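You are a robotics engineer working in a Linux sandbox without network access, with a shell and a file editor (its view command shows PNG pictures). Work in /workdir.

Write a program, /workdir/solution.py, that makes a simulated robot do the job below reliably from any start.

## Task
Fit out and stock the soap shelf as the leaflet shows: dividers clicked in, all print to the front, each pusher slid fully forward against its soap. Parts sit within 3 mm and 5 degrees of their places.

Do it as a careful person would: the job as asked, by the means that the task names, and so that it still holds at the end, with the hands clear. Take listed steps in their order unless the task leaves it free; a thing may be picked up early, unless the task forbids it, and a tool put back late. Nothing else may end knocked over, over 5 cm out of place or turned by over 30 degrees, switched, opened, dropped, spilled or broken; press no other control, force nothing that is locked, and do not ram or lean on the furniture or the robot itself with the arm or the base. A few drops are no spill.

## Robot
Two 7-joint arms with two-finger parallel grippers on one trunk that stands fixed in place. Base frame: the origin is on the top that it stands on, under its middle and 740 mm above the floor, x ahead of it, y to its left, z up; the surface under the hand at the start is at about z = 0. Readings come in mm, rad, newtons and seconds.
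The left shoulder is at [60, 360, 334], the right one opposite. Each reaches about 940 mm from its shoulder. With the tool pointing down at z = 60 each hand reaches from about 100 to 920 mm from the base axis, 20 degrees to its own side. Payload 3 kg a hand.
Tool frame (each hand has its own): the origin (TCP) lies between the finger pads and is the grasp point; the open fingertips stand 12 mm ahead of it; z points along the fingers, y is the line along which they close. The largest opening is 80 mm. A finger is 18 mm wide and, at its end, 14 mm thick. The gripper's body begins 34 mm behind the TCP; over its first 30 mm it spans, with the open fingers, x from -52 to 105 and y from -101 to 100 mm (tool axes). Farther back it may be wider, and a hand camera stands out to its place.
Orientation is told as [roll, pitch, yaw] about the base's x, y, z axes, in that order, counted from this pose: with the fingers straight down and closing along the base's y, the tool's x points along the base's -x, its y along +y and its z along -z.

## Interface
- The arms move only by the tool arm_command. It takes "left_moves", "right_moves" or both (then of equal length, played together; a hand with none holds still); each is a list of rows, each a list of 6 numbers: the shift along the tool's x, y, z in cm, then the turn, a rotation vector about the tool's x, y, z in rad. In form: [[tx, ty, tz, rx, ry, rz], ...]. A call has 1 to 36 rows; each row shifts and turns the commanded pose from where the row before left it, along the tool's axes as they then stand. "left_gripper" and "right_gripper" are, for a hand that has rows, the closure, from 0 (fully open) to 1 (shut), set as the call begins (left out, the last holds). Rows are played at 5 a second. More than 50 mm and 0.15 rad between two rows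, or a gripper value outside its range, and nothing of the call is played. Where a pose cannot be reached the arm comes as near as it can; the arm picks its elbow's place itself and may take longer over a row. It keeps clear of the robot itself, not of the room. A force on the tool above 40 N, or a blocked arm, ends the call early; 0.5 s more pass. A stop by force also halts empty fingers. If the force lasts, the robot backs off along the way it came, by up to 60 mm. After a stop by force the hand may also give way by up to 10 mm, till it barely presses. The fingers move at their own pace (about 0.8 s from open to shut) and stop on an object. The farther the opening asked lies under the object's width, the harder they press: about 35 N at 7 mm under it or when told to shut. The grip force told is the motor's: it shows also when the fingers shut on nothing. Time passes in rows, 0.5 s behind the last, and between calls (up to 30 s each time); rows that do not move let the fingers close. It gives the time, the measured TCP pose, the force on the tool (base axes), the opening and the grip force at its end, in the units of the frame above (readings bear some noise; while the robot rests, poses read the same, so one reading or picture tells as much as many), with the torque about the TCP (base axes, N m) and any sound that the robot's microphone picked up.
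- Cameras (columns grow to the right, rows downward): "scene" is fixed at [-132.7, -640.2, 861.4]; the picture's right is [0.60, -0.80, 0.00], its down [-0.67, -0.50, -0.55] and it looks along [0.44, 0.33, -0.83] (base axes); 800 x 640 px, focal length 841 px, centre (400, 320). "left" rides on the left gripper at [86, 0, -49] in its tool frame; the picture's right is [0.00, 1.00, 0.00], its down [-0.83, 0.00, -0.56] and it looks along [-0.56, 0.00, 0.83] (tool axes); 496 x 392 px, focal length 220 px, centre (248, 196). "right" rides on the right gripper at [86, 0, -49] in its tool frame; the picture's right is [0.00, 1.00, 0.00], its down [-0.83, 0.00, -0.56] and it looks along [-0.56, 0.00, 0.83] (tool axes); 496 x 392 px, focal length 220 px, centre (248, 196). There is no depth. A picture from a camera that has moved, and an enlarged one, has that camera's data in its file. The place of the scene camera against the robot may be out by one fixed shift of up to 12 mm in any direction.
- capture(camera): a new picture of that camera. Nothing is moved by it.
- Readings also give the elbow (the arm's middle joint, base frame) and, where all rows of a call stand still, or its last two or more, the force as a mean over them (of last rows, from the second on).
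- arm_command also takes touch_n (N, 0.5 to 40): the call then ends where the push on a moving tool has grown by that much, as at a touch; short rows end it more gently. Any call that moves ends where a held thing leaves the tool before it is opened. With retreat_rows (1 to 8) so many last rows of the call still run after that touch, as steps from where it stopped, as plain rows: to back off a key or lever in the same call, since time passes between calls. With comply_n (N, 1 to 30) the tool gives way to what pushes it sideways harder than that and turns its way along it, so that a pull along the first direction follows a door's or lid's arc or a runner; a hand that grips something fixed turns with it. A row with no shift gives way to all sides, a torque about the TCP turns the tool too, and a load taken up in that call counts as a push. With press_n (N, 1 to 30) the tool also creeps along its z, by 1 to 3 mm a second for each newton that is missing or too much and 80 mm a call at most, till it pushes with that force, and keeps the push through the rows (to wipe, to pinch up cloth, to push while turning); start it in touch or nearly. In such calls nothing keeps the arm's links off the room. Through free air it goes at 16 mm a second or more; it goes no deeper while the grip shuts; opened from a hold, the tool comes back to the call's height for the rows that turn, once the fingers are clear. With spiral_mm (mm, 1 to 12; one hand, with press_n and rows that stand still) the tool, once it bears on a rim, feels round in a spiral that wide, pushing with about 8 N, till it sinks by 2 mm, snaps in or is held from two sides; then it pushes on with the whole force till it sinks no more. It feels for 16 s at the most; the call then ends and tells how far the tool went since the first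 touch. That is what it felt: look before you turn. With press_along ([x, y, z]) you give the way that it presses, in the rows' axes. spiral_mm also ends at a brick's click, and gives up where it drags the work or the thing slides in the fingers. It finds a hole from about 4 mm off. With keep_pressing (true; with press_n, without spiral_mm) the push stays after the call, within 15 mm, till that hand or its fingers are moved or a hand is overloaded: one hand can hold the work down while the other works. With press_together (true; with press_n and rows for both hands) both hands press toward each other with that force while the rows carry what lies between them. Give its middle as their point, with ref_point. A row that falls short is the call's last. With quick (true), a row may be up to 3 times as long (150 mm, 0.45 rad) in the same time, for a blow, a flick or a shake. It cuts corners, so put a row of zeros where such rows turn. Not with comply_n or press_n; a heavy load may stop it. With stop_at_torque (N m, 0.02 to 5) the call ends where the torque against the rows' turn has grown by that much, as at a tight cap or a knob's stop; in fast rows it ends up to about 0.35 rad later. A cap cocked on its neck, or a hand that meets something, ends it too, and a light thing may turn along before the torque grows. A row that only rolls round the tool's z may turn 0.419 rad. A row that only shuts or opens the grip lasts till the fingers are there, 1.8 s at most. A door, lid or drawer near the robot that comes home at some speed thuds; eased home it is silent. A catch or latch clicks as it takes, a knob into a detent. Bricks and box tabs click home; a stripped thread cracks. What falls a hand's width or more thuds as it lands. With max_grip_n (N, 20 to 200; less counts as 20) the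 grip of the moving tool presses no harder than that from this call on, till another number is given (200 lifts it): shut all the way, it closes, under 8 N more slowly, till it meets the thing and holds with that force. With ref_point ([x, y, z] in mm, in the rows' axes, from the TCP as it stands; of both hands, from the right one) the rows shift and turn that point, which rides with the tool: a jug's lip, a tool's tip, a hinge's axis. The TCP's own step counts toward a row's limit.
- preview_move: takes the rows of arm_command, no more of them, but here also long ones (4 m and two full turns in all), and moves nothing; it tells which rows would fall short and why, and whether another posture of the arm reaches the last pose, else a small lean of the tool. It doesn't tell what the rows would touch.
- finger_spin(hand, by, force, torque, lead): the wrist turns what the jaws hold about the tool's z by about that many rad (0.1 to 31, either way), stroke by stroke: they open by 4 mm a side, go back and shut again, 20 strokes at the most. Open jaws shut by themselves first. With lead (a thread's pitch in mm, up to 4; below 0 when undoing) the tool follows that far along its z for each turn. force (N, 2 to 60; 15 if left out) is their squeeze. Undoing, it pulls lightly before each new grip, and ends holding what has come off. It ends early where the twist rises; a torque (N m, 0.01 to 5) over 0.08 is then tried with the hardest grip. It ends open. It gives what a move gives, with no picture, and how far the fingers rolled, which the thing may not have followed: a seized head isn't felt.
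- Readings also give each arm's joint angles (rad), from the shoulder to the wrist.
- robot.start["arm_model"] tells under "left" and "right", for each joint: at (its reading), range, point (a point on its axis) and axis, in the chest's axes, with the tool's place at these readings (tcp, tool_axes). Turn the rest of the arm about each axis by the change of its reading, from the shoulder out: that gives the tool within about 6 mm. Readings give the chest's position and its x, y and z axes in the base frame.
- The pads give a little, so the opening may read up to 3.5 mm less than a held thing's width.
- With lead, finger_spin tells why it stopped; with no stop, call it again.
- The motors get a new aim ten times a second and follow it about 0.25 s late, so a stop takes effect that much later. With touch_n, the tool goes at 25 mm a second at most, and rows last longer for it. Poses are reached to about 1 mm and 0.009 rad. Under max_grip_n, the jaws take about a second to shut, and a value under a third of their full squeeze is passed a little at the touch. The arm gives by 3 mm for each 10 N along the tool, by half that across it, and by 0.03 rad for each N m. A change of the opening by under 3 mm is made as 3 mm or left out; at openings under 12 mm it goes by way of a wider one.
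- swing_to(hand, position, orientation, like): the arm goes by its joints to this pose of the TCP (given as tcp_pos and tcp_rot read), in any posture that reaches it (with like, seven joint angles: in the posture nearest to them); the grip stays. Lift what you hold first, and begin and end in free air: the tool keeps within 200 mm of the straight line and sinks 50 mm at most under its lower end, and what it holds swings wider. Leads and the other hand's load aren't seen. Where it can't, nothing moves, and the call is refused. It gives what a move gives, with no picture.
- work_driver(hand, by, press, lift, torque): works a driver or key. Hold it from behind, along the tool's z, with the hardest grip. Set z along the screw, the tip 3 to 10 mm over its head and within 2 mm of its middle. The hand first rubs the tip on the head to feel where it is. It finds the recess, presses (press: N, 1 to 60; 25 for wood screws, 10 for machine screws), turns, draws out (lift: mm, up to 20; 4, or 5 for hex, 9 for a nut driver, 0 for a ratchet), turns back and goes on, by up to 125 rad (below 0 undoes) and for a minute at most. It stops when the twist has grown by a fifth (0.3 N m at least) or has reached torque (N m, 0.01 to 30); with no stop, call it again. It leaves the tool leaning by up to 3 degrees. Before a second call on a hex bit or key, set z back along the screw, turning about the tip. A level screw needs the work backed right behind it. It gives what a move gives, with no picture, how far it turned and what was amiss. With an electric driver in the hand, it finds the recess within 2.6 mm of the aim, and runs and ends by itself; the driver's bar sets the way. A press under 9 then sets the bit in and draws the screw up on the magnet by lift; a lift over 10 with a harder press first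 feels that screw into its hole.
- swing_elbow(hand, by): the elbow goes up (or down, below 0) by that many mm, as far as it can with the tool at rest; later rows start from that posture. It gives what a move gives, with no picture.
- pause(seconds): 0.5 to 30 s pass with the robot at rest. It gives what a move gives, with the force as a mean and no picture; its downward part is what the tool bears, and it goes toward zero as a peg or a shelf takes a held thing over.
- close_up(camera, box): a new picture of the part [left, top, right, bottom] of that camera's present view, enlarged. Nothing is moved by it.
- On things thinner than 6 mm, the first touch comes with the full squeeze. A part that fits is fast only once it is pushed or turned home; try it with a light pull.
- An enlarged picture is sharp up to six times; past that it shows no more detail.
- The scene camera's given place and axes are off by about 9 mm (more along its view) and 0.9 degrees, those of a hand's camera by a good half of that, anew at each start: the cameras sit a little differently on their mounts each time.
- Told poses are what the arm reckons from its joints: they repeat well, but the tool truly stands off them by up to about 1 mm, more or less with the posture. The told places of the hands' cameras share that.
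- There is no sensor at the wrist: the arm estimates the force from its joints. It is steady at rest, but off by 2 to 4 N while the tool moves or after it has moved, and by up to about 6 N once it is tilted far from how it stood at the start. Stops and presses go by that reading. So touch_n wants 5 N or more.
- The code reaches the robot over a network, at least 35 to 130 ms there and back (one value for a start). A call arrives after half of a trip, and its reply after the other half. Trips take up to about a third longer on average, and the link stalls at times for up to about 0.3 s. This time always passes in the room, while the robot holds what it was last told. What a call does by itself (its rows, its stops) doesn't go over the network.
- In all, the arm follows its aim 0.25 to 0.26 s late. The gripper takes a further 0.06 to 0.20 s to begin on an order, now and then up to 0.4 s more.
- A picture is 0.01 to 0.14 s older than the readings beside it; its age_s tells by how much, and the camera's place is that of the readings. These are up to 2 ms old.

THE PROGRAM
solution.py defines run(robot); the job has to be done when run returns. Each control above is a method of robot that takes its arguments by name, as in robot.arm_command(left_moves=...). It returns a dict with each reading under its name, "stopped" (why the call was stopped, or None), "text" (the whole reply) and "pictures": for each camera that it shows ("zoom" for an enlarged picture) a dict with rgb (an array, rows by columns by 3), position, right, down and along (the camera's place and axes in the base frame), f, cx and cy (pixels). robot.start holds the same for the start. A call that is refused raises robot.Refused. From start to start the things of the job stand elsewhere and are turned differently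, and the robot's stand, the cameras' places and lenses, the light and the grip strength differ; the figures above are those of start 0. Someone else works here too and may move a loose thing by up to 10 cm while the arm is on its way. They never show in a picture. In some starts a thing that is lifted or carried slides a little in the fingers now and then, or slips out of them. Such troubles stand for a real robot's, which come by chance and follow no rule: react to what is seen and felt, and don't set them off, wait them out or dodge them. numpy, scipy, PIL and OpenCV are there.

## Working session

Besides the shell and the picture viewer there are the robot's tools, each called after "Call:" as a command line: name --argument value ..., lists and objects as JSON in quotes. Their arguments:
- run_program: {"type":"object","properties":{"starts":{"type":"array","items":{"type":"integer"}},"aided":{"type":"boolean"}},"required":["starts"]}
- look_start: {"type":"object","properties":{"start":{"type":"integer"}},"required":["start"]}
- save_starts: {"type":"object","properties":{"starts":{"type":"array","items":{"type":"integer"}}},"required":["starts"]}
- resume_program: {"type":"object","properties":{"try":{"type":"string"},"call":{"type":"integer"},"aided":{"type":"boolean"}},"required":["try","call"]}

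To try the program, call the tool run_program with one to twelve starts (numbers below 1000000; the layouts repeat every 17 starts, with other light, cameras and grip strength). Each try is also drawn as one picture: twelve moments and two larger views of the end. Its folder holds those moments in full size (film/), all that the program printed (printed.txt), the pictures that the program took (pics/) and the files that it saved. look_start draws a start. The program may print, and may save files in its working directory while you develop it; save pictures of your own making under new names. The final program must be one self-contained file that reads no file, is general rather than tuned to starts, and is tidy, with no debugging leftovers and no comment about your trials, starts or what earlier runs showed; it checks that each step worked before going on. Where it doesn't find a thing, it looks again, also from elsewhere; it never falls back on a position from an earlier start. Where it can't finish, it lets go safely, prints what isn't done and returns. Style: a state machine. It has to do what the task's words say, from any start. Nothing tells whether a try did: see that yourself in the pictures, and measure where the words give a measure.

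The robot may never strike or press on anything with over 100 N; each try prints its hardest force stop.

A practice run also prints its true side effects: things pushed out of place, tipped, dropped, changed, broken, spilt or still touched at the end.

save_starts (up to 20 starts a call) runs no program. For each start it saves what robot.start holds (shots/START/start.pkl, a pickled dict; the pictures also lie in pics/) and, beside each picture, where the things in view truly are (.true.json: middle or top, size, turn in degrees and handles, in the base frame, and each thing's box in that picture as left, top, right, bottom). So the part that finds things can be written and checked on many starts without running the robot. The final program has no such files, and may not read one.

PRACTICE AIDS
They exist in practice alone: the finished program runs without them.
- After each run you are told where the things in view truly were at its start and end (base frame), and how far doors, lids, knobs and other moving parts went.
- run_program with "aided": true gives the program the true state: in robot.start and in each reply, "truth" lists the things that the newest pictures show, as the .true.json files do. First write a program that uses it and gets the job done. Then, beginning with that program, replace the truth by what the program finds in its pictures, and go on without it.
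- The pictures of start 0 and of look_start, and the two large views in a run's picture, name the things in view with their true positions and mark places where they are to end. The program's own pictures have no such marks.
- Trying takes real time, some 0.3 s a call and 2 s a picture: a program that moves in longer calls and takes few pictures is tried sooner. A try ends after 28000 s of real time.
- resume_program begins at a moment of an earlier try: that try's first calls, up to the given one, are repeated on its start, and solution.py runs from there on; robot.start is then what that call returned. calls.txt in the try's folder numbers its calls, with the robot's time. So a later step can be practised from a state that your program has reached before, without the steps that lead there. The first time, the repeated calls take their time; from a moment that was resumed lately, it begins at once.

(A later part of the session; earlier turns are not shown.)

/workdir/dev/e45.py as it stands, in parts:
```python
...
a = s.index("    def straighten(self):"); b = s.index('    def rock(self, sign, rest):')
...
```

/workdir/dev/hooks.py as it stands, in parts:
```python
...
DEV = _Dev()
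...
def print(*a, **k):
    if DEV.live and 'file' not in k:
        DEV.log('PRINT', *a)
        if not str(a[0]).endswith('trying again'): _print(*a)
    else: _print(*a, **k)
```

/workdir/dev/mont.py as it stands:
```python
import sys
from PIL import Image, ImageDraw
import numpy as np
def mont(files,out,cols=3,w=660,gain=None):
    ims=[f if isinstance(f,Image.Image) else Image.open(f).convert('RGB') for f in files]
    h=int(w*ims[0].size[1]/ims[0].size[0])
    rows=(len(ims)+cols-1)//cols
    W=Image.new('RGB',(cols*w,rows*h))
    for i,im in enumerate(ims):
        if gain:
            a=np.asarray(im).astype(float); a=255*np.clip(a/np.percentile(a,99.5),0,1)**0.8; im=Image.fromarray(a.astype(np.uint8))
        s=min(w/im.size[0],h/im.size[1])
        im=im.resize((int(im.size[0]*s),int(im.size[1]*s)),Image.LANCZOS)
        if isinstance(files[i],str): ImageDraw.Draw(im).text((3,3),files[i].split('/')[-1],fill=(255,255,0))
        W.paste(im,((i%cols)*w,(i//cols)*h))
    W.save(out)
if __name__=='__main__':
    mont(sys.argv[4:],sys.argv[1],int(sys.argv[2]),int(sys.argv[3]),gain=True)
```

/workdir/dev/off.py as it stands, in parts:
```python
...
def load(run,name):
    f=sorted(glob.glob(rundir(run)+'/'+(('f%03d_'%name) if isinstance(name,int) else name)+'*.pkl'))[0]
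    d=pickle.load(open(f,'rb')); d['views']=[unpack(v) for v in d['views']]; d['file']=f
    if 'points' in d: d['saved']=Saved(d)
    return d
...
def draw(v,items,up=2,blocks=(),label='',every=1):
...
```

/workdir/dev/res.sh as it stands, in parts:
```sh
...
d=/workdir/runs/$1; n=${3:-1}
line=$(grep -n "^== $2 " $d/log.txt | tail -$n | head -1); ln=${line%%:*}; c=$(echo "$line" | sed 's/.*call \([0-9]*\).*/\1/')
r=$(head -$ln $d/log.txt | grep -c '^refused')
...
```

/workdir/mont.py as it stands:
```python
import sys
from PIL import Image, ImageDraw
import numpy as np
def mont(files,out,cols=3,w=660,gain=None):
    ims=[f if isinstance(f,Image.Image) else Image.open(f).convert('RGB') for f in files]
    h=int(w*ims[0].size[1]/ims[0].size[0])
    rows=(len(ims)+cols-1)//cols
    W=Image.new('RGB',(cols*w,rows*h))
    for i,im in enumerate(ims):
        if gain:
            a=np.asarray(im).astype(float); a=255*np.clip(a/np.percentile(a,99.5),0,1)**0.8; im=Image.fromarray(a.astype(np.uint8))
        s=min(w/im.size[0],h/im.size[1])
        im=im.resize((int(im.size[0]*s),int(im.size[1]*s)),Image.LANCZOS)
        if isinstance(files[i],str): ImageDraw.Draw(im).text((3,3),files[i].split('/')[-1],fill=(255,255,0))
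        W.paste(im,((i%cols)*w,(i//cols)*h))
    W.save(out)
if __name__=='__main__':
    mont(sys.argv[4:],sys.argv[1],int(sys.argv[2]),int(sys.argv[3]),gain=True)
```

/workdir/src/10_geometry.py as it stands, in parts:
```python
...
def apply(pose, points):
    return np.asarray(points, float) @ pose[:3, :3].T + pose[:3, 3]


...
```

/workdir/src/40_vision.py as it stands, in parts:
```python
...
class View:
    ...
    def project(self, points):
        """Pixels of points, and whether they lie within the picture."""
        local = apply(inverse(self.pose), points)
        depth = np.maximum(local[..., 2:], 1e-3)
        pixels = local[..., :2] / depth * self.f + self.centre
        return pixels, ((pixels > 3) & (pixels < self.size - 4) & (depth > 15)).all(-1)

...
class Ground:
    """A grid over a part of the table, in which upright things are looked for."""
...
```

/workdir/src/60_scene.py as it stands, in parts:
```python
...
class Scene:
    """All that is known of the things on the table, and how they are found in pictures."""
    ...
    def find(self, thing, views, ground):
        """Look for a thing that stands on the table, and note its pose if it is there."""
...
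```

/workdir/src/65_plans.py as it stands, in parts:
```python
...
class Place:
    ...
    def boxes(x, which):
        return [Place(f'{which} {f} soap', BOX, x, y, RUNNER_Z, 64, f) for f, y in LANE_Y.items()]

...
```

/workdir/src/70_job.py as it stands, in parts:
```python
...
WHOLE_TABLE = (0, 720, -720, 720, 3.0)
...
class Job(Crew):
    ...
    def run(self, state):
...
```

```bash
cd /workdir; grep -B1 -E "TROUBLE.*not (where|seen)" runs/040_start*/log.txt | grep -v "^--" | grep -v TROUBLE | cut -d/ -f2- | sed 's/\/log.txt//' | cut -c1-130
```

```text
040_start34-   fit 130 offered ocean ticket sup 0.37 n 228 d [-0.07  2.7  -0.07] [21.5 19.4  5.8]
040_start36-   fit 162 resting lemon ticket sup 0.40 n 164 d [-0.27  0.13  0.86] [ -0.4 -11.7   3.3]
040_start36-   fit 174 stand sup 0.47 n 214 d [-4.35  0.36 -0.04] [  0.   -0.  -58.3]
040_start37-   fit 131 resting rose ticket sup 0.38 n 164 d [ 0.48  0.12 -0.45] [-4.5  3.7  1.2]
040_start42-   fit 137 stand sup 0.40 n 215 d [3.58 6.73 0.02] [-0.  -0.  -9.2]
040_start44-   fit 137 resting lemon ticket sup 0.44 n 164 d [-0.61  0.1   0.78] [ -8.1 -13.7   4.2]
040_start45-   fit 144 shelf sup 0.54 n 328 d [-0.25  0.06 -0.22] [ 0.   0.1 -2.6]
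```

```bash
cd /workdir/dev; cat > t43.py <<'E'
from off import *
ims=[]
def add(run,k,vs=None,crop=None):
    d=load(run,k)
    for i,v in enumerate(d['views']):
        if vs is None or i in vs:
            im=draw(v,[(d['saved'],d['pose'])],2,d['blocks'],'',2)
            if crop:
                c=v.project(apply(d['pose'],d['points']).mean(0)[None])[0][0]*2; im=im.crop((c[0]-crop,c[1]-crop*.8,c[0]+crop,c[1]+crop*.8))
            im=im.resize((375,300)); ImageDraw.Draw(im).text((3,3),run[4:]+os.path.basename(d['file']),fill=(255,255,0)); ims.append(im)
add('040_start47',168,None,150); add('040_start47',55); add('040_start34',130); add('040_start36',162); add('040_start37',131); add('040_start36',174); add('040_start42',137); add('040_start45',144); add('040_start44',137)
mont(ims,'/workdir/v/a.png',4,375)
E
python3 t43.py
```

```text
(no output)
```

View /workdir/v/a.png

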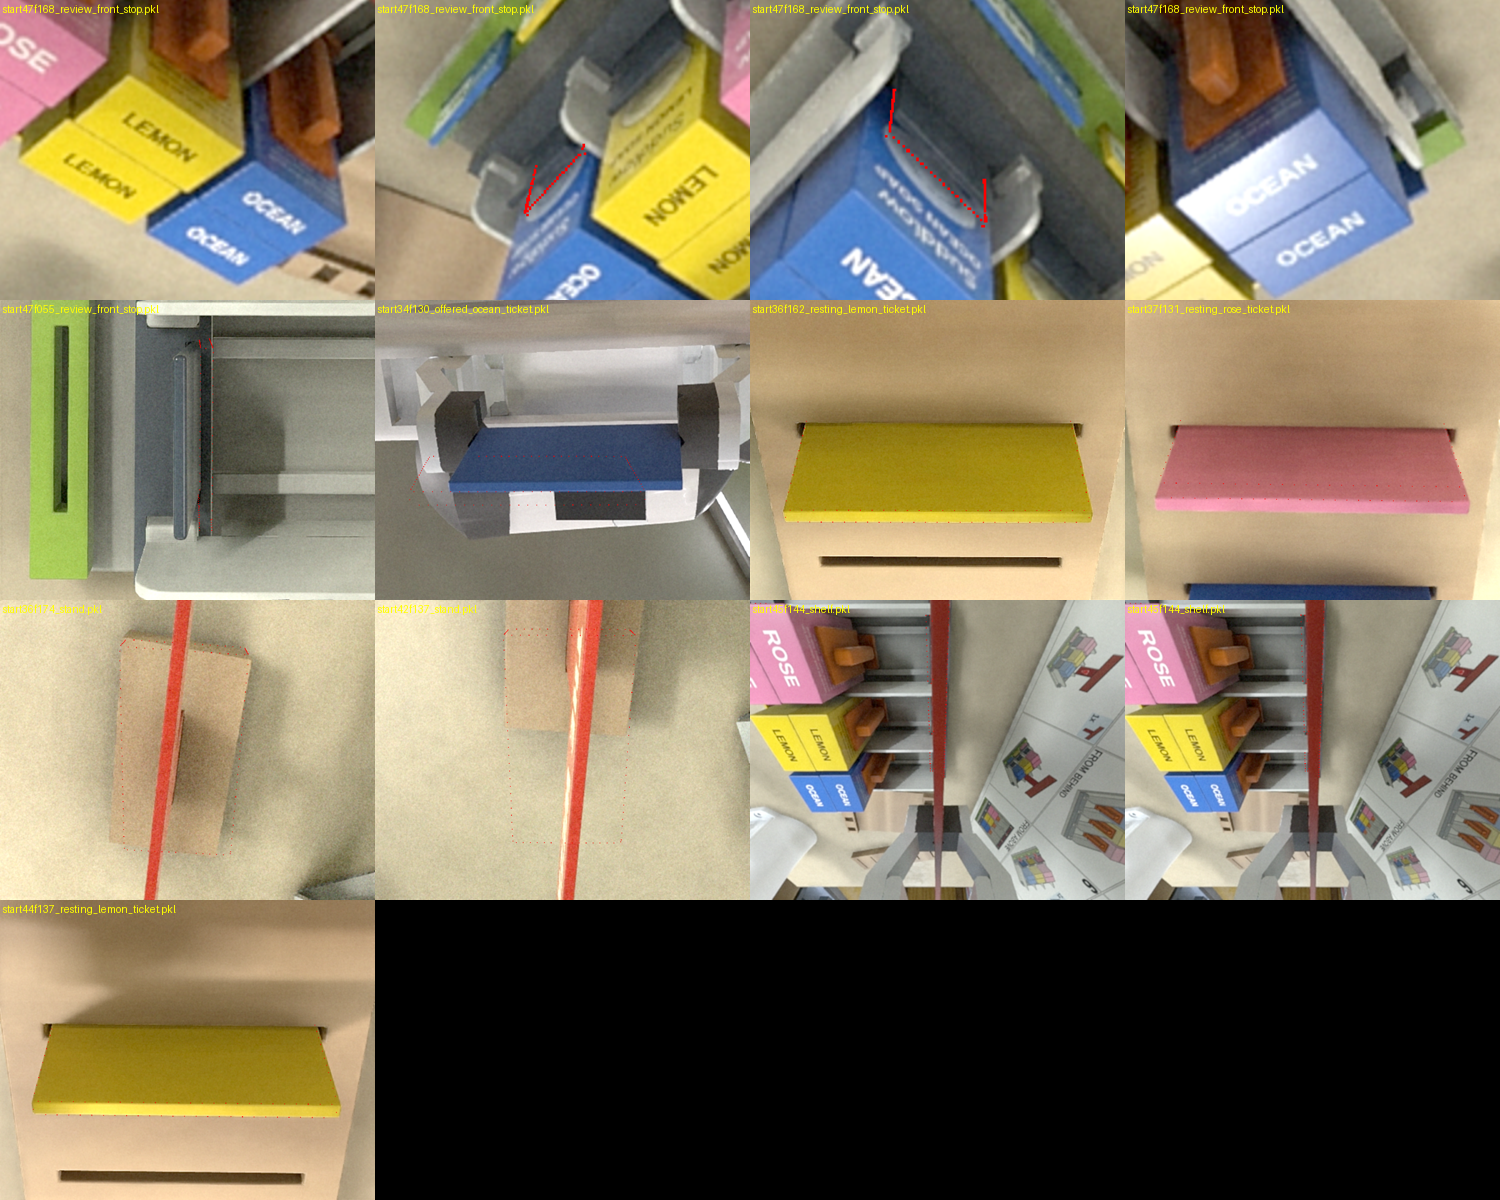

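```bash
cd /workdir; cat src/45_fallen.py; sed -n 36,54p src/40_vision.py; sed -n '/^class Ground/,/^class Fit/p' src/40_vision.py
```

```text
AGAINST = -1.2                     # the vote of a pixel that does not look like the part


def paints_of(thing):
    """The paints that a thing shows, its own first."""
    return {DIVIDER: ['white', 'slate'], STOP: ['slate', 'white'], SIGN: ['red', 'white', 'rose'],
            BOX: [thing.flavour, 'white', 'slate'], TICKET: [thing.flavour, 'white'],
            PUSHER: ['orange', 'red'], RACK: [], HOLDER: [], STAND: []
            }.get(thing.shape, ['white', 'slate'])


class Hunt:
    """The search for a part in any pose, by the patches of its paint that nothing else explains."""

    def __init__(self, views, part, things):
        self.views, self.shape = views, part.shape
        self.blocks = blocks_of(things)
        self.maps = [self.votes(view, part, things) for view in views]

    def votes(self, view, part, things):
        """Pictures of the known things' depth, and of what speaks for (+1) or against the part."""
        paint, owners = paints_of(part)[0], [t for t in things for _ in t.shape.blocks]
        depth, number = view.render(self.blocks + view.hands)
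        hands = len(view.hands)
        alike = [paint in paints_of(t) for t in owners] + [True] * hands + [False]
        printed = [t.shape in (LEAFLET, ARM_BASE) or (t.shape, t.flavour) == (BOX, paint) for t in owners]
        printed = np.array(printed + [False] * (hands + 1))
        surface = np.array([k + 1 if t.shape is SHELF else 0 for k, t in enumerate(owners)]
                           + [0] * (hands + 1))
        patches = view.cue('patches')
        counts = np.zeros((patches.max() + 1, len(surface)))
        np.add.at(counts, (patches, surface[number]), np.array(alike)[number])
        explained = counts.max(1) > 0.75 * np.bincount(patches.ravel())
        nearest = ndimage.distance_transform_edt(patches == 0, return_indices=True)[1]
        news = np.float32(~explained[patches[tuple(nearest)]] & ~printed[number])
        own = view.cue(paint)
        if part.shape in (BOX, TICKET, SIGN):
            print_on_it = cv2.dilate(own * news, np.ones((15, 15), np.uint8)) * view.cue('white')
            own = np.maximum(view.cue('whole ' + paint), print_on_it)
        return cv2.erode(depth, np.ones((3, 3), np.uint8)), own * (1 - AGAINST * news) + AGAINST

    def lookup(self, k, local, votes):
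        """The votes at points in a camera's frame, and whether the points are in sight."""
        view, z = self.views[k], np.maximum(local[..., 2], 1)
        u, v = ((local[..., j] * np.float32(view.f) / z + np.float32(view.centre[j] + 0.5)) for j in (0, 1))
        inside = (u > 0) & (u < view.size[0]) & (v > 0) & (v < view.size[1])
        pixel = np.int32(v * inside) * view.size[0] + np.int32(u * inside)
        return votes.ravel()[pixel], inside & (z < self.maps[k][0].ravel()[pixel] + 3)

    def blurred(self, width, around):
        """The pictures of the votes, smoothed over so many mm at that point."""
        return [cv2.GaussianBlur(votes, (0, 0), np.clip(
                    width * view.f / np.linalg.norm(around - view.pose[:3, 3]), 0.5, 12))
                for view, (_, votes) in zip(self.views, self.maps)]

    def seeds(self, around, reach, count):
        """The points in space that most of the views speak for."""
        grid = np.mgrid[-reach:reach:7, -reach:reach:7, 2:120:9].reshape(3, -1).T + around * (1, 1, 0)
        total, seen = np.zeros((2, len(grid)))
        for k, votes in enumerate(self.blurred(5, around)):
            vote, sight = self.lookup(k, np.float32(apply(inverse(self.views[k].pose), grid)), votes)
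            total, seen = total + vote * sight, seen + sight
        worth, found = (total + AGAINST) / (seen + 1), []
        for _ in range(count):
            best = grid[worth.argmax()]
            found.append(best)
            worth[np.linalg.norm(grid - best, axis=1) < 28] = -9
        return np.array(found)

    def worth(self, rots, middles, blurred, solids):
        """How much the votes speak for each pose, less for hiding, sinking in or floating."""
        points, normals = self.shape.skin
        points, total, shown = points - np.float32(self.shape.middle), 0, 0
        normals = normals / (len(blurred) * abs(normals).sum(0).max() / 2)
        for k, votes in enumerate(blurred):
            seat = np.float32(inverse(self.views[k].pose))
            turned, shifts = (seat[:3, :3] @ rots).swapaxes(1, 2), np.float32(apply(seat, middles))
            area = np.maximum(-times(turned, unit(shifts)) @ normals.T, 0)
            vote, sight = self.lookup(k, points @ turned + shifts[:, None], votes)
            total, shown = total + (area * vote * sight).sum(1), shown + (area * sight).sum(1)
        outer = np.r_[points[::6], np.float32(self.shape.corners - self.shape.middle) * 0.9]
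        outer = outer @ rots.swapaxes(1, 2) + middles[:, None]
        gap = np.minimum(solids.distance(outer), outer[..., 2])
        return (total - 0.3 * ramp(shown, 0.1, 0)
                - 0.03 * np.clip(-gap, 0, 3).mean(1) - 0.01 * np.maximum(gap.min(1) - 5, 0))

    def roam(self, seed, solids):
        """Poses that start in all attitudes at a seed and improve by ever smaller random steps."""
        random, size = np.random.default_rng(0), np.linalg.norm(self.shape.high - self.shape.low)
        square = Rotation.create_group('O').as_matrix()[random.integers(24, size=1600)]
        rots = np.float32(np.r_[turn(Z, random.uniform(0, 7, 1600)) @ square,
                                Rotation.from_quat(random.normal(size=(800, 4))).as_matrix()])
        middles = np.float32(seed + random.normal(0, size / 8, (2400, 3)) * (1, 1, 0.3))
        for scale in (1, 0.8, 0.6, 0.45, 0.3, 0.2, 0.15, 0.1, 0.05, 0.03):
            keep, brood = int(3 + 40 * scale), int(min(30 / scale, 100))
            blurred = self.blurred(4 * scale, seed)
            best = np.argsort(-self.worth(rots, middles, blurred, solids))[:keep]
            noise = random.normal(0, scale, (keep * brood, 6)) * (random.random((keep * brood, 6)) < 0.5)
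            noise[::brood] = 0
            turns = np.float32(Rotation.from_rotvec(noise[:, 3:] * 0.35).as_matrix())
            rots = turns @ rots[best].repeat(brood, 0)
            middles = middles[best].repeat(brood, 0) + np.float32(noise[:, :3] * size / 7)
            worth = self.worth(rots, middles, blurred, solids).reshape(keep, brood)
            best = worth.argmax(1) + brood * np.arange(keep)
            rots, middles = rots[best], middles[best]
        poses = np.tile(np.eye(4), (len(rots), 1, 1))
        poses[:, :3, :3], poses[:, :3, 3] = orthonormal(np.float64(rots)), middles
        return list(poses @ frame(*-self.shape.middle))

    def run(self, around, reach, guesses):
        """The likeliest pose near a point or at one of the guesses, or None if none is likely."""
        shape, seeds = self.shape, self.seeds(around, reach, 4)
        spots = np.array([*seeds, *(pose[:3, 3] for pose in guesses)])
        near = Solids(self.blocks).gaps(spots).min(0) < np.linalg.norm(shape.high - shape.low)
        solids = Solids([TABLE] + list(itertools.compress(self.blocks, near)))
        poses = [pose for seed in seeds for pose in self.roam(seed, solids)[:2]]
        if shape is STOP:
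            poses += [pose @ frame(y=23, z=23, roll=np.pi / 2) for pose in poses[::2]]
        fits = [Fit(self.views, shape, pose, (5, 5, 5, 0.12, 0.12, 0.12), self.blocks, shape.middle)
                for pose in poses + guesses]
        poses = np.float32([fit.pose @ frame(*shape.middle) for fit in fits])
        worth = self.worth(poses[:, :3, :3], poses[:, :3, 3], self.blurred(0.3, seeds[0]), solids)
        support = np.array([fit.support for fit in fits])
        best = (worth + support * ramp(worth, 0, 0.05)).argmax()
        DEV.log('   hunt', [(round(float(s), 2), round(float(f), 2)) for s, f in zip(worth, support)])  # dev
        DEV.fit('hunt', fits[best])  # dev
        return fits[best].pose if worth[best] > 0.02 and support[best] > 0.65 - worth[best] / 5 else None
class Camera:
    """What is learnt about one hand camera: its seat on the hand and how it renders the table."""

    def __init__(self, picture):
        self.f, self.size = picture['f'], np.array(picture['rgb'].shape[1::-1])
        self.drawn = frame(86.0, 0.0, -49.0, pitch=-0.5975) @ frame(yaw=np.pi / 2)
        self.mount = self.drawn.copy()
        self.table = None

    def window(self, tool, points):
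        """The smallest part of the present view, in its own proportions, that holds the points."""
        local = apply(inverse(tool @ self.mount), points)
        pixels = local[:, :2] / np.maximum(local[:, 2:], 1) * self.f + self.size / 2
        low, high = (np.clip(p, 0, self.size) for p in (pixels.min(0) - 8, pixels.max(0) + 8))
        half = self.size / 2 * np.clip(((high - low) / self.size).max(), 1 / 6, 1)
        middle = np.clip((low + high) / 2, half, self.size - half)
        return [int(round(p)) for p in (*(middle - half), *(middle + half))]


class Ground:
    """A grid over a part of the table, in which upright things are looked for."""

    def __init__(self, x0, x1, y0, y1, cell):
        self.cell = cell
        self.xy = np.moveaxis(np.mgrid[x0:x1:cell, y0:y1:cell], 0, -1).astype(float)

    def column(self, views, cue, heights):
        """How well each cell could carry a column of that look, judged by all the views."""
        layers = []
        for z in heights:
            points = np.dstack([self.xy, np.full(self.xy.shape[:2], z)])
            total, count = np.zeros((2, *self.xy.shape[:2]), np.float32)
            for view in views:
                pixels, inside = view.project(points)
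                clear = sample(view.cue('open'), pixels[inside])
                total[inside] += clear * sample(view.cue(cue), pixels[inside])
                count[inside] += clear
            layers.append(total / np.maximum(count, 1))
        return (np.min(layers, 0) + np.mean(layers, 0)) / 2

    def stencil(self, rectangles, yaw, rim):
        """Weights that reward a footprint and punish the rim around it."""
        reach = int((np.hypot(*abs(np.array(rectangles)).reshape(-1, 2, 2).max((0, 2))) + rim)
                    / self.cell) + 2
        xy = np.moveaxis(np.mgrid[-reach:reach + 1, -reach:reach + 1], 0, -1) * self.cell
        x, y = np.moveaxis(xy @ turn(Z, yaw)[:2, :2], -1, 0)
        out = np.min([np.maximum(np.maximum(x0 - x, x - x1), np.maximum(y0 - y, y - y1))
                      for x0, x1, y0, y1 in rectangles], 0)
        inner = ramp(out, self.cell / 2, -self.cell / 2)
        outer = ramp(out, rim / 3, rim / 2) * ramp(out, rim + self.cell, rim)
        return np.float32(inner / inner.sum() - outer / outer.sum())

    def spots(self, footprints, rim, yaws, count, spacing, allowed=None):
        """The places, as (score, pose), where footprints (column, rectangles) fit best."""
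        best, best_yaw = np.full(self.xy.shape[:2], -1.0), np.zeros(self.xy.shape[:2])
        for yaw in yaws:
            score = np.mean([cv2.filter2D(column, -1, self.stencil(rectangles, yaw, rim),
                                          borderType=cv2.BORDER_CONSTANT)
                             for column, rectangles in footprints], 0)
            best_yaw[score > best] = yaw
            best = np.maximum(best, score)
        if allowed is not None:
            best[~allowed] = -1
        found = []
        for _ in range(count):
            cell = np.unravel_index(best.argmax(), best.shape)
            found.append((best[cell], frame(*self.xy[cell], 0, best_yaw[cell])))
            best[np.linalg.norm(self.xy - self.xy[cell], axis=-1) < spacing] = -1
        return found

    def clear_of(self, blocks, margin, z=20):
        points = np.dstack([self.xy, np.full(self.xy.shape[:2], z)])
        return Solids(blocks).distance(points) > margin


class Trace:
    """The edge points of a shape that one view can see, and the picture's edges across them."""

    def __init__(self, view, shape, pose, blocks, pivot):
        self.view, self.seat = view, inverse(view.pose) @ pose
        pixels, seen = view.sees(apply(pose, shape.points), shape.placed(pose) + blocks)
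        self.points, self.pixels = shape.points[seen], pixels[seen]
        self.kind = abs(shape.ways[seen]).argmax(1)
        local = apply(self.seat, self.points)
        slope = local[:, :2] / local[:, 2:]
        way = shape.ways[seen] @ self.seat[:3, :3].T
        self.along = unit(way[:, :2] - slope * way[:, 2:] + 1e-9)
        self.across = self.along[:, ::-1] * (-1, 1)
        pull = np.c_[self.across, -(self.across * slope).sum(1)] @ self.seat[:3, :3]
        pull *= view.f / local[:, 2:]
        self.levers = self.points - pivot
        self.jacobian = np.c_[pull, np.cross(self.levers, pull)]

    def worth(self, chosen, changes, edges):
        """How much edge the chosen points meet after each of many changes of the pose."""
        levers = self.levers[chosen]
        motion = np.concatenate([np.tile(np.eye(3)[:, None], (1, len(levers), 1)),
                                 np.cross(np.eye(3)[:, None], levers)]) @ self.seat[:3, :3].T
        local = np.float32(apply(self.seat, self.points[chosen])) + (
            np.float32(changes) @ np.float32(motion).reshape(6, -1)).reshape(len(changes), -1, 3)
        scale = np.float32(self.view.f) / np.maximum(local[..., 2], 1)
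        u, v = (np.clip(local[..., k] * scale + (self.view.centre[k] + 0.5), 0,
                        self.view.size[k] - 1).astype(int) for k in (0, 1))
        bearing = np.arctan2(self.across[chosen, 1], self.across[chosen, 0])
        return edges[np.rint(bearing / BEARINGS[1]).astype(int) % 8, v, u]

    def nearest(self, reach):
        """Offset in pixels of the likeliest edge from each point, and whether there is one."""
        offsets = np.arange(-reach - 2, reach + 2.25, 0.5)
        line = self.pixels[:, None] + offsets[:, None] * self.across[:, None]
        values = sum(sample(self.view.cue('soft'), line + k * self.along[:, None])
                     for k in (-1.5, 0, 1.5)) / 3
        strength = np.linalg.norm(values[:, 4:] - values[:, :-4], axis=2) / 2
        offsets, middle = offsets[3:-3], strength[:, 1:-1]
        peaks = middle * ((middle >= strength[:, 2:]) & (middle >= strength[:, :-2]))
        best = (np.sqrt(peaks) * np.exp(-(offsets / reach) ** 2)).argmax(1)
        a, b, c = (strength[np.arange(len(best)), best + k] for k in range(3))
        fine = np.clip((a - c) / np.minimum(2 * (a - 2 * b + c), -1e-6), -1, 1)
        return offsets[best] + fine / 2, peaks[np.arange(len(best)), best] > 0.12


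def fair_weights(traces):
    """Weights of the edge points by which the short edges count about as much as the long ones."""
    kind = np.concatenate([t.kind for t in traces])
    weights = 1 / (np.bincount(kind)[kind] + 0.1 * len(kind))
    return weights / weights.sum()


def robust_step(jacobian, error, spread, drift, floor=0.3):
    """The change that explains the errors best while the whole change stays within the spread."""
    step = np.zeros(len(spread))
    for _ in range(5):
        rest = error - jacobian @ step
        noise = max(floor, 1.5 * np.median(abs(rest)))
        weight = 1 / (1 + (rest / noise / 2) ** 2) ** 2 / (3 * noise) ** 2
        normal = jacobian.T @ (jacobian * weight[:, None]) + np.diag(1 / spread ** 2)
        step = np.linalg.solve(normal, jacobian.T @ (weight * error) - drift / spread ** 2)
    return step


class Fit:
```

```bash
cd /workdir; sed -n 147,293p src/50_arms.py
```

```text
class Arm:
    """One arm with its hand and camera: its last readings and its plain moves."""

    def __init__(self, robot, side):
        self.robot, self.side = robot, side
        self.chain, self.camera = Chain(robot.start, side), Camera(robot.start['pictures'][side])
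        self.other = self.load = self.grip = None
        self.snapped = False
        self.read(robot.start)
        self.outward = 1 if side == 'left' else -1

    def read(self, reply):
        self.q = np.array(reply[self.side + '_joint angles'], float)
        self.width = reply[self.side + '_gripper_width']
        self.force = np.array(reply[self.side + '_ft_force'], float)
        roll, pitch, yaw = reply[self.side + '_tcp_rot']
        self.pose = frame(*reply[self.side + '_tcp_pos'], yaw, pitch, roll) @ FINGERS_DOWN

    def heed(self, reply):
        """Take in a reply, and make sure that the hands still hold what they held."""
        stopped = reply['stopped']
        self.snapped |= 'snap' in reply['text']
        DEV.reply(self, reply)  # dev
        if 'left the tool' in reply['text']:
            reply = self.robot.pause(seconds=1.5)
        for arm in (self, self.other):
            arm.read(reply)
        for arm in (self, self.other):
            if arm.load and arm.width < 0.4 * arm.grip.width:
                raise Slip(f'the {arm.load.name} has slipped out of the {arm.side} hand')
        return stopped

    def balls(self, width=None, shape=None, seat=None):
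        """The hand and what it holds as balls in the tool frame: as now, or as planned."""
        if width is None:
            width = self.width
            shape, seat = (self.load.shape, self.load.seat) if self.load else (None, None)
        if shape is None:
            return hand_balls(width)
        held = shape.balls()
        return np.r_[hand_balls(width), np.c_[apply(seat, held[:, :3]), held[:, 3]]]

    def rest_for(self, pose):
        """The nearest resting posture that leaves the other hand room above a pose."""
        busy = [(*pose[:2, 3], z) for z in (150, 250, 350, 450)]
        centres, radii = self.chain.balls(RESTS, hand_balls(0))
        radii[2] += SHOULDER_MARGIN
        room = (np.linalg.norm(centres[:, :, None] - busy, axis=3).min(2) - radii).min(1)
        return RESTS[(np.minimum(room, 170) - 5 * abs(RESTS - self.q).max(1)).argmax()]

    def command(self, rows, **options):
        return self.heed(self.robot.arm_command(**{self.side + '_moves': rows}, **options))

    def glide(self, target, pace=30.0, **options):
        """Move the tool straight to a pose, by so many mm a row. Tells why it stopped, if so."""
        distance, angle = apart(self.pose, target)
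        count = min(34, int(max(distance / pace, angle / 0.1)) + 1)
        rows = rows_through([between(self.pose, target, k / count) for k in range(count + 1)])
        stopped = self.command(rows + [STILL] * 2, **options)
        DEV.glide(self, target, stopped, options)  # dev
        return stopped

    def move(self, target, pace=30.0):
        """Glide through free air."""
        for _ in range(2):
            if self.glide(target, pace):
                break
            if apart(self.pose, target)[0] < 4:
                return
        raise Trouble(f'the {self.side} hand did not get where it should')

    def ease(self, target):
        """Creep up to a pose, so as to stop neither short of it nor beyond."""
        way = unit(target[:3, 3] - self.pose[:3, 3])
        aim = frame(*-0.4 * way) @ target
        for _ in range(6):
            if self.glide(aim, 0.6, touch_n=7) or (self.pose[:3, 3] - aim[:3, 3]) @ way > -0.1:
                break

    def can_follow(self, path):
        moves = {self.side + '_moves': rows_through([self.pose, *path])}
        text = self.robot.preview_move(**moves)['text']
        if 'every row is in reach' not in text: DEV.log('   preview', text[:200])  # dev
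        return 'every row is in reach' in text

    def jaws(self, width, force=200):
        closure = float(np.clip(1 - width / 80, 0, 1))
        self.command([STILL] * 7, max_grip_n=force, **{self.side + '_gripper': closure})

    def swing(self, q, pose):
        angles = np.array(angles_of(pose @ FINGERS_DOWN))
        stopped = self.heed(self.robot.swing_to(hand=self.side, position=pose[:3, 3].tolist(),
                                                orientation=angles.tolist(), like=q.tolist()))
        DEV.swing(self, q, pose, stopped)  # dev
        if stopped:
            raise Trouble(f'the {self.side} arm was stopped on its way')

    def astray(self, q):
        """Whether some link is far from where that posture has it."""
        here, there = self.chain.balls(np.array([self.q, q]), hand_balls(0))[0][:, 4:]
        return np.linalg.norm(here - there, axis=1).max() > 45

    def travel(self, things, goal, pose):
        """Swing to a posture, round the things, in hops short enough to keep to the route."""
        space, refused = Space(self, things, self.balls()), []
        for _ in range(6):
            way = space.route(self.q, goal, refused)
            if way is None:
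                return False
            hops = [q for a, b in zip(way, way[1:])
                    for q in np.linspace(a, b, int(abs(b - a).max() / 0.9) + 2)[1:]]
            for q in hops:
                halfway = (self.q + q) / 2
                try:
                    self.swing(q, pose if q is hops[-1] else self.chain.tool_pose(q))
                except self.robot.Refused as why:
                    DEV.refused(self, space, why, q)  # dev
                    refused.append(halfway)
                    break
                if self.astray(q):
                    break
            else:
                return True
        return False

    def look(self, points=None, box=None):
        """A picture of the hand's camera: whole, or enlarged to some points or a box."""
        if points is not None:
            box = self.camera.window(self.pose, points)
        if box is None or box[2] - box[0] > 0.9 * self.camera.size[0]:
            picture = self.robot.capture(camera=self.side)['pictures'][self.side]
        else:
            picture = self.robot.close_up(camera=self.side, box=box)['pictures']['zoom']
        in_the_way = hand_shape(self.width, camera=False).placed(self.pose) + self.other.blocks()
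        return View(picture, self.camera, self.pose[:3, 3], in_the_way)

    def blocks(self):
        centres, radii = self.chain.balls(self.q[None], np.zeros((0, 4)))
        links = [(frame(*c), 0.85 * r * np.tile((-1, 1), 3)) for c, r in zip(centres[0], radii)]
        return links + hand_shape(self.width).placed(self.pose)

    def look_widely(self):
        """The whole view, as four enlarged pictures that overlap a little."""
        width, height = self.camera.size
        w, h = int(0.53 * width), int(0.53 * height)
        return [self.look(box=[int(x), int(y), int(x + w), int(y + h)])
                for x in (0, width - w) for y in (0, height - h)]
```

```bash
cd /workdir/dev; cat > t44.py <<'E'
import resource
def rss(): return resource.getrusage(resource.RUSAGE_SELF).ru_maxrss//1024
from off import *
DEV.quiet=True
print('import',rss())
views=load('040_start34','v_survey')['views']; print(len(views),'views',rss(), views[0].rgb.shape, views[0].rgb.dtype)
s=Scene(); g=Ground(*WHOLE_TABLE)
for t in (s.shelf,s.leaflet,s.stand,s.rack,s.holder,*s.boxes[:3]):
    s.find(t,views,g); print(t.name,rss(),end='; ')
import collections
c=collections.Counter()
for v in views:
    for k,a in v.cache.items(): c[k]+=a.nbytes/1e6
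print(c)
E
python3 t44.py; free -m; cat /sys/fs/cgroup/memory.max 2>/dev/null
```

```text
import 89
16 views 99 (392, 496, 3) uint8
shelf 303; leaflet 349; stand 349; rack 386; holder 432; rose soap 470; lemon soap 470; ocean soap 487; Counter({'edges': 87.10553599999999, 'tint': 37.330944, 'soft': 32.664576, 'open': 12.443647999999998, 'green': 12.443647999999998, 'white': 12.443647999999998, 'whole white': 12.443647999999998, 'red': 12.443647999999998, 'ridge': 12.443647999999998, 'dark': 12.443647999999998, 'rose': 12.443647999999998, 'lemon': 12.443647999999998, 'ocean': 12.443647999999998, 'flavour': 12.443647999999998, 'whole rose': 12.443647999999998, 'whole lemon': 12.443647999999998, 'whole ocean': 12.443647999999998})
               total        used        free      shared  buff/cache   available
Mem:            3984         439        3086          13         709        3544
Swap:              0           0           0
```

```bash
cd /workdir; grep -n "cue(" src/*.py | cut -c1-150; sed -n '/^class Solids/,$p' src/10_geometry.py; sed -n '/^def sample/,/^class Camera/p;/^    def learn_table/,/^class Ground/p;/^def read_print/,$p' src/40_vision.py
```

```text
src/40_vision.py:84:    def cue(self, name):
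src/40_vision.py:87:            self.cache[name] = self.make_cue(name)
src/40_vision.py:90:    def make_cue(self, name):
src/40_vision.py:94:            gx, gy = (cv2.Sobel(self.cue('soft'), -1, *d) / 8 for d in ((1, 0), (0, 1)))
src/40_vision.py:107:            light = np.ascontiguousarray(self.cue('tint')[..., 2])
src/40_vision.py:109:            return ramp(peak, 0.05, 0.2) * self.cue('white') * ramp(light, -0.1, 0.1)
src/40_vision.py:111:            slope = sum(cv2.Sobel(self.cue('soft'), -1, *d) ** 2 for d in ((1, 0), (0, 1))).sum(2)
src/40_vision.py:114:            paint = self.cue(name[6:])
src/40_vision.py:118:            return np.maximum.reduce([self.cue(paint) for paint in FLAVOURS])
src/40_vision.py:119:        return np.float32(PAINTS[name](*np.moveaxis(self.cue('tint'), -1, 0)))
src/40_vision.py:147:                         for layer in self.cue('edges')])
src/40_vision.py:171:                clear = sample(view.cue('open'), pixels[inside])
src/40_vision.py:172:                total[inside] += clear * sample(view.cue(cue), pixels[inside])
src/40_vision.py:247:        values = sum(sample(self.view.cue('soft'), line + k * self.along[:, None])
src/40_vision.py:404:                lid = sample(view.cue('soft').sum(2), pixels)
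src/40_vision.py:408:                pale = sample(view.cue('pale'), pixels).mean()
src/45_fallen.py:32:        patches = view.cue('patches')
src/45_fallen.py:38:        own = view.cue(paint)
src/45_fallen.py:40:            print_on_it = cv2.dilate(own * news, np.ones((15, 15), np.uint8)) * view.cue('white')
src/45_fallen.py:41:            own = np.maximum(view.cue('whole ' + paint), print_on_it)
src/60_scene.py:287:            share[k] += [sample(view.cue(flavour), pixels)[seen].sum() for flavour in FLAVOURS]
class Solids:
    """Blocks (x0, x1, y0, y1, z0, z1), each given with the pose of its frame."""

    def __init__(self, posed_blocks):
        poses = np.array([inverse(pose) for pose, _ in posed_blocks], np.float32)
        blocks = np.array([block for _, block in posed_blocks], np.float32)
        self.rot = poses[:, :3, :3].reshape(-1, 3).T
        self.shift = (poses[:, :3, 3] - (blocks[:, 0::2] + blocks[:, 1::2]) / 2)
        self.half = (blocks[:, 1::2] - blocks[:, 0::2]) / 2

    def local(self, points):
        flat = np.asarray(points, np.float32) @ self.rot
        return flat.reshape(*flat.shape[:-1], len(self.half), 3) + self.shift

    def gaps(self, points):
        """Signed distance of each point from each block."""
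        x, y, z = np.moveaxis(abs(self.local(points)) - self.half, -1, 0)
        outside = np.maximum(x, 0) ** 2 + np.maximum(y, 0) ** 2 + np.maximum(z, 0) ** 2
        return np.sqrt(outside) + np.minimum(np.maximum(np.maximum(x, y), z), 0)

    def distance(self, points):
        return self.gaps(points).min(-1)

    def hide(self, points, eye):
        """Which of the points cannot be seen from the eye."""
        start = self.local(points)
        ray = self.local(eye) - start
        ray[abs(ray) < 1e-6] = 1e-6
        a, b = (0.3 - self.half - start) / ray, (self.half - 0.3 - start) / ray
        enter, leave = np.minimum(a, b).max(-1), np.maximum(a, b).min(-1)
        return ((leave > np.maximum(enter, 0)) & (enter < 1)).any(-1)

def sample(image, pixels):
    """Values of an image at an array of pixel positions."""
    flat = pixels.reshape(-1, 2).astype(np.float32)
    padded = np.resize(flat, (len(flat) // 4096 + 1, 4096, 2))
    values = cv2.remap(image, padded, None, cv2.INTER_LINEAR, borderMode=cv2.BORDER_REPLICATE)
    return values.reshape(-1, *image.shape[2:])[:len(flat)].reshape(
        pixels.shape[:-1] + image.shape[2:])


class Camera:
    def learn_table(self):
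        """Take the table's colour from a wide view of it."""
        points = np.mgrid[100:500:10, -600:600:10, 0:1].reshape(3, -1).T.astype(float)
        pixels, seen = self.sees(points)
        self.camera.table = np.median(sample(log_colours(self.rgb), pixels[seen]), 0)


class Ground:
def read_print(views, part, pose, blocks):
    """How well the pictures show a part's print as it would be at this pose; NaN if out of sight.

    A box is known by the name on its top, a ticket by its white label, the sign by its letters.
    """
    middle, height, width = PRINTS[part.shape]
    face, scores = pose @ middle, []
    x, y = np.mgrid[height:-height:-0.5, width:-width:-0.5]
    points = apply(face, np.dstack([x, y, 0 * x]))
    for view in views:
        slant = unit(view.pose[:3, 3] - face[:3, 3]) @ face[:3, 2]
        if slant > 0.3 and view.sees(points[::5, ::5].reshape(-1, 3), blocks)[1].mean() > 0.8:
            pixels = view.project(points)[0]
            if part.shape is BOX:
                lid = sample(view.cue('soft').sum(2), pixels)
                scores.append(cv2.matchTemplate(lid, word_picture(part.flavour),
                                                cv2.TM_CCOEFF_NORMED).max())
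            else:
                pale = sample(view.cue('pale'), pixels).mean()
                scores.append(min(1.0, pale * (3 if part.shape is SIGN else 1.3)))
    return max(scores, default=np.nan)
```

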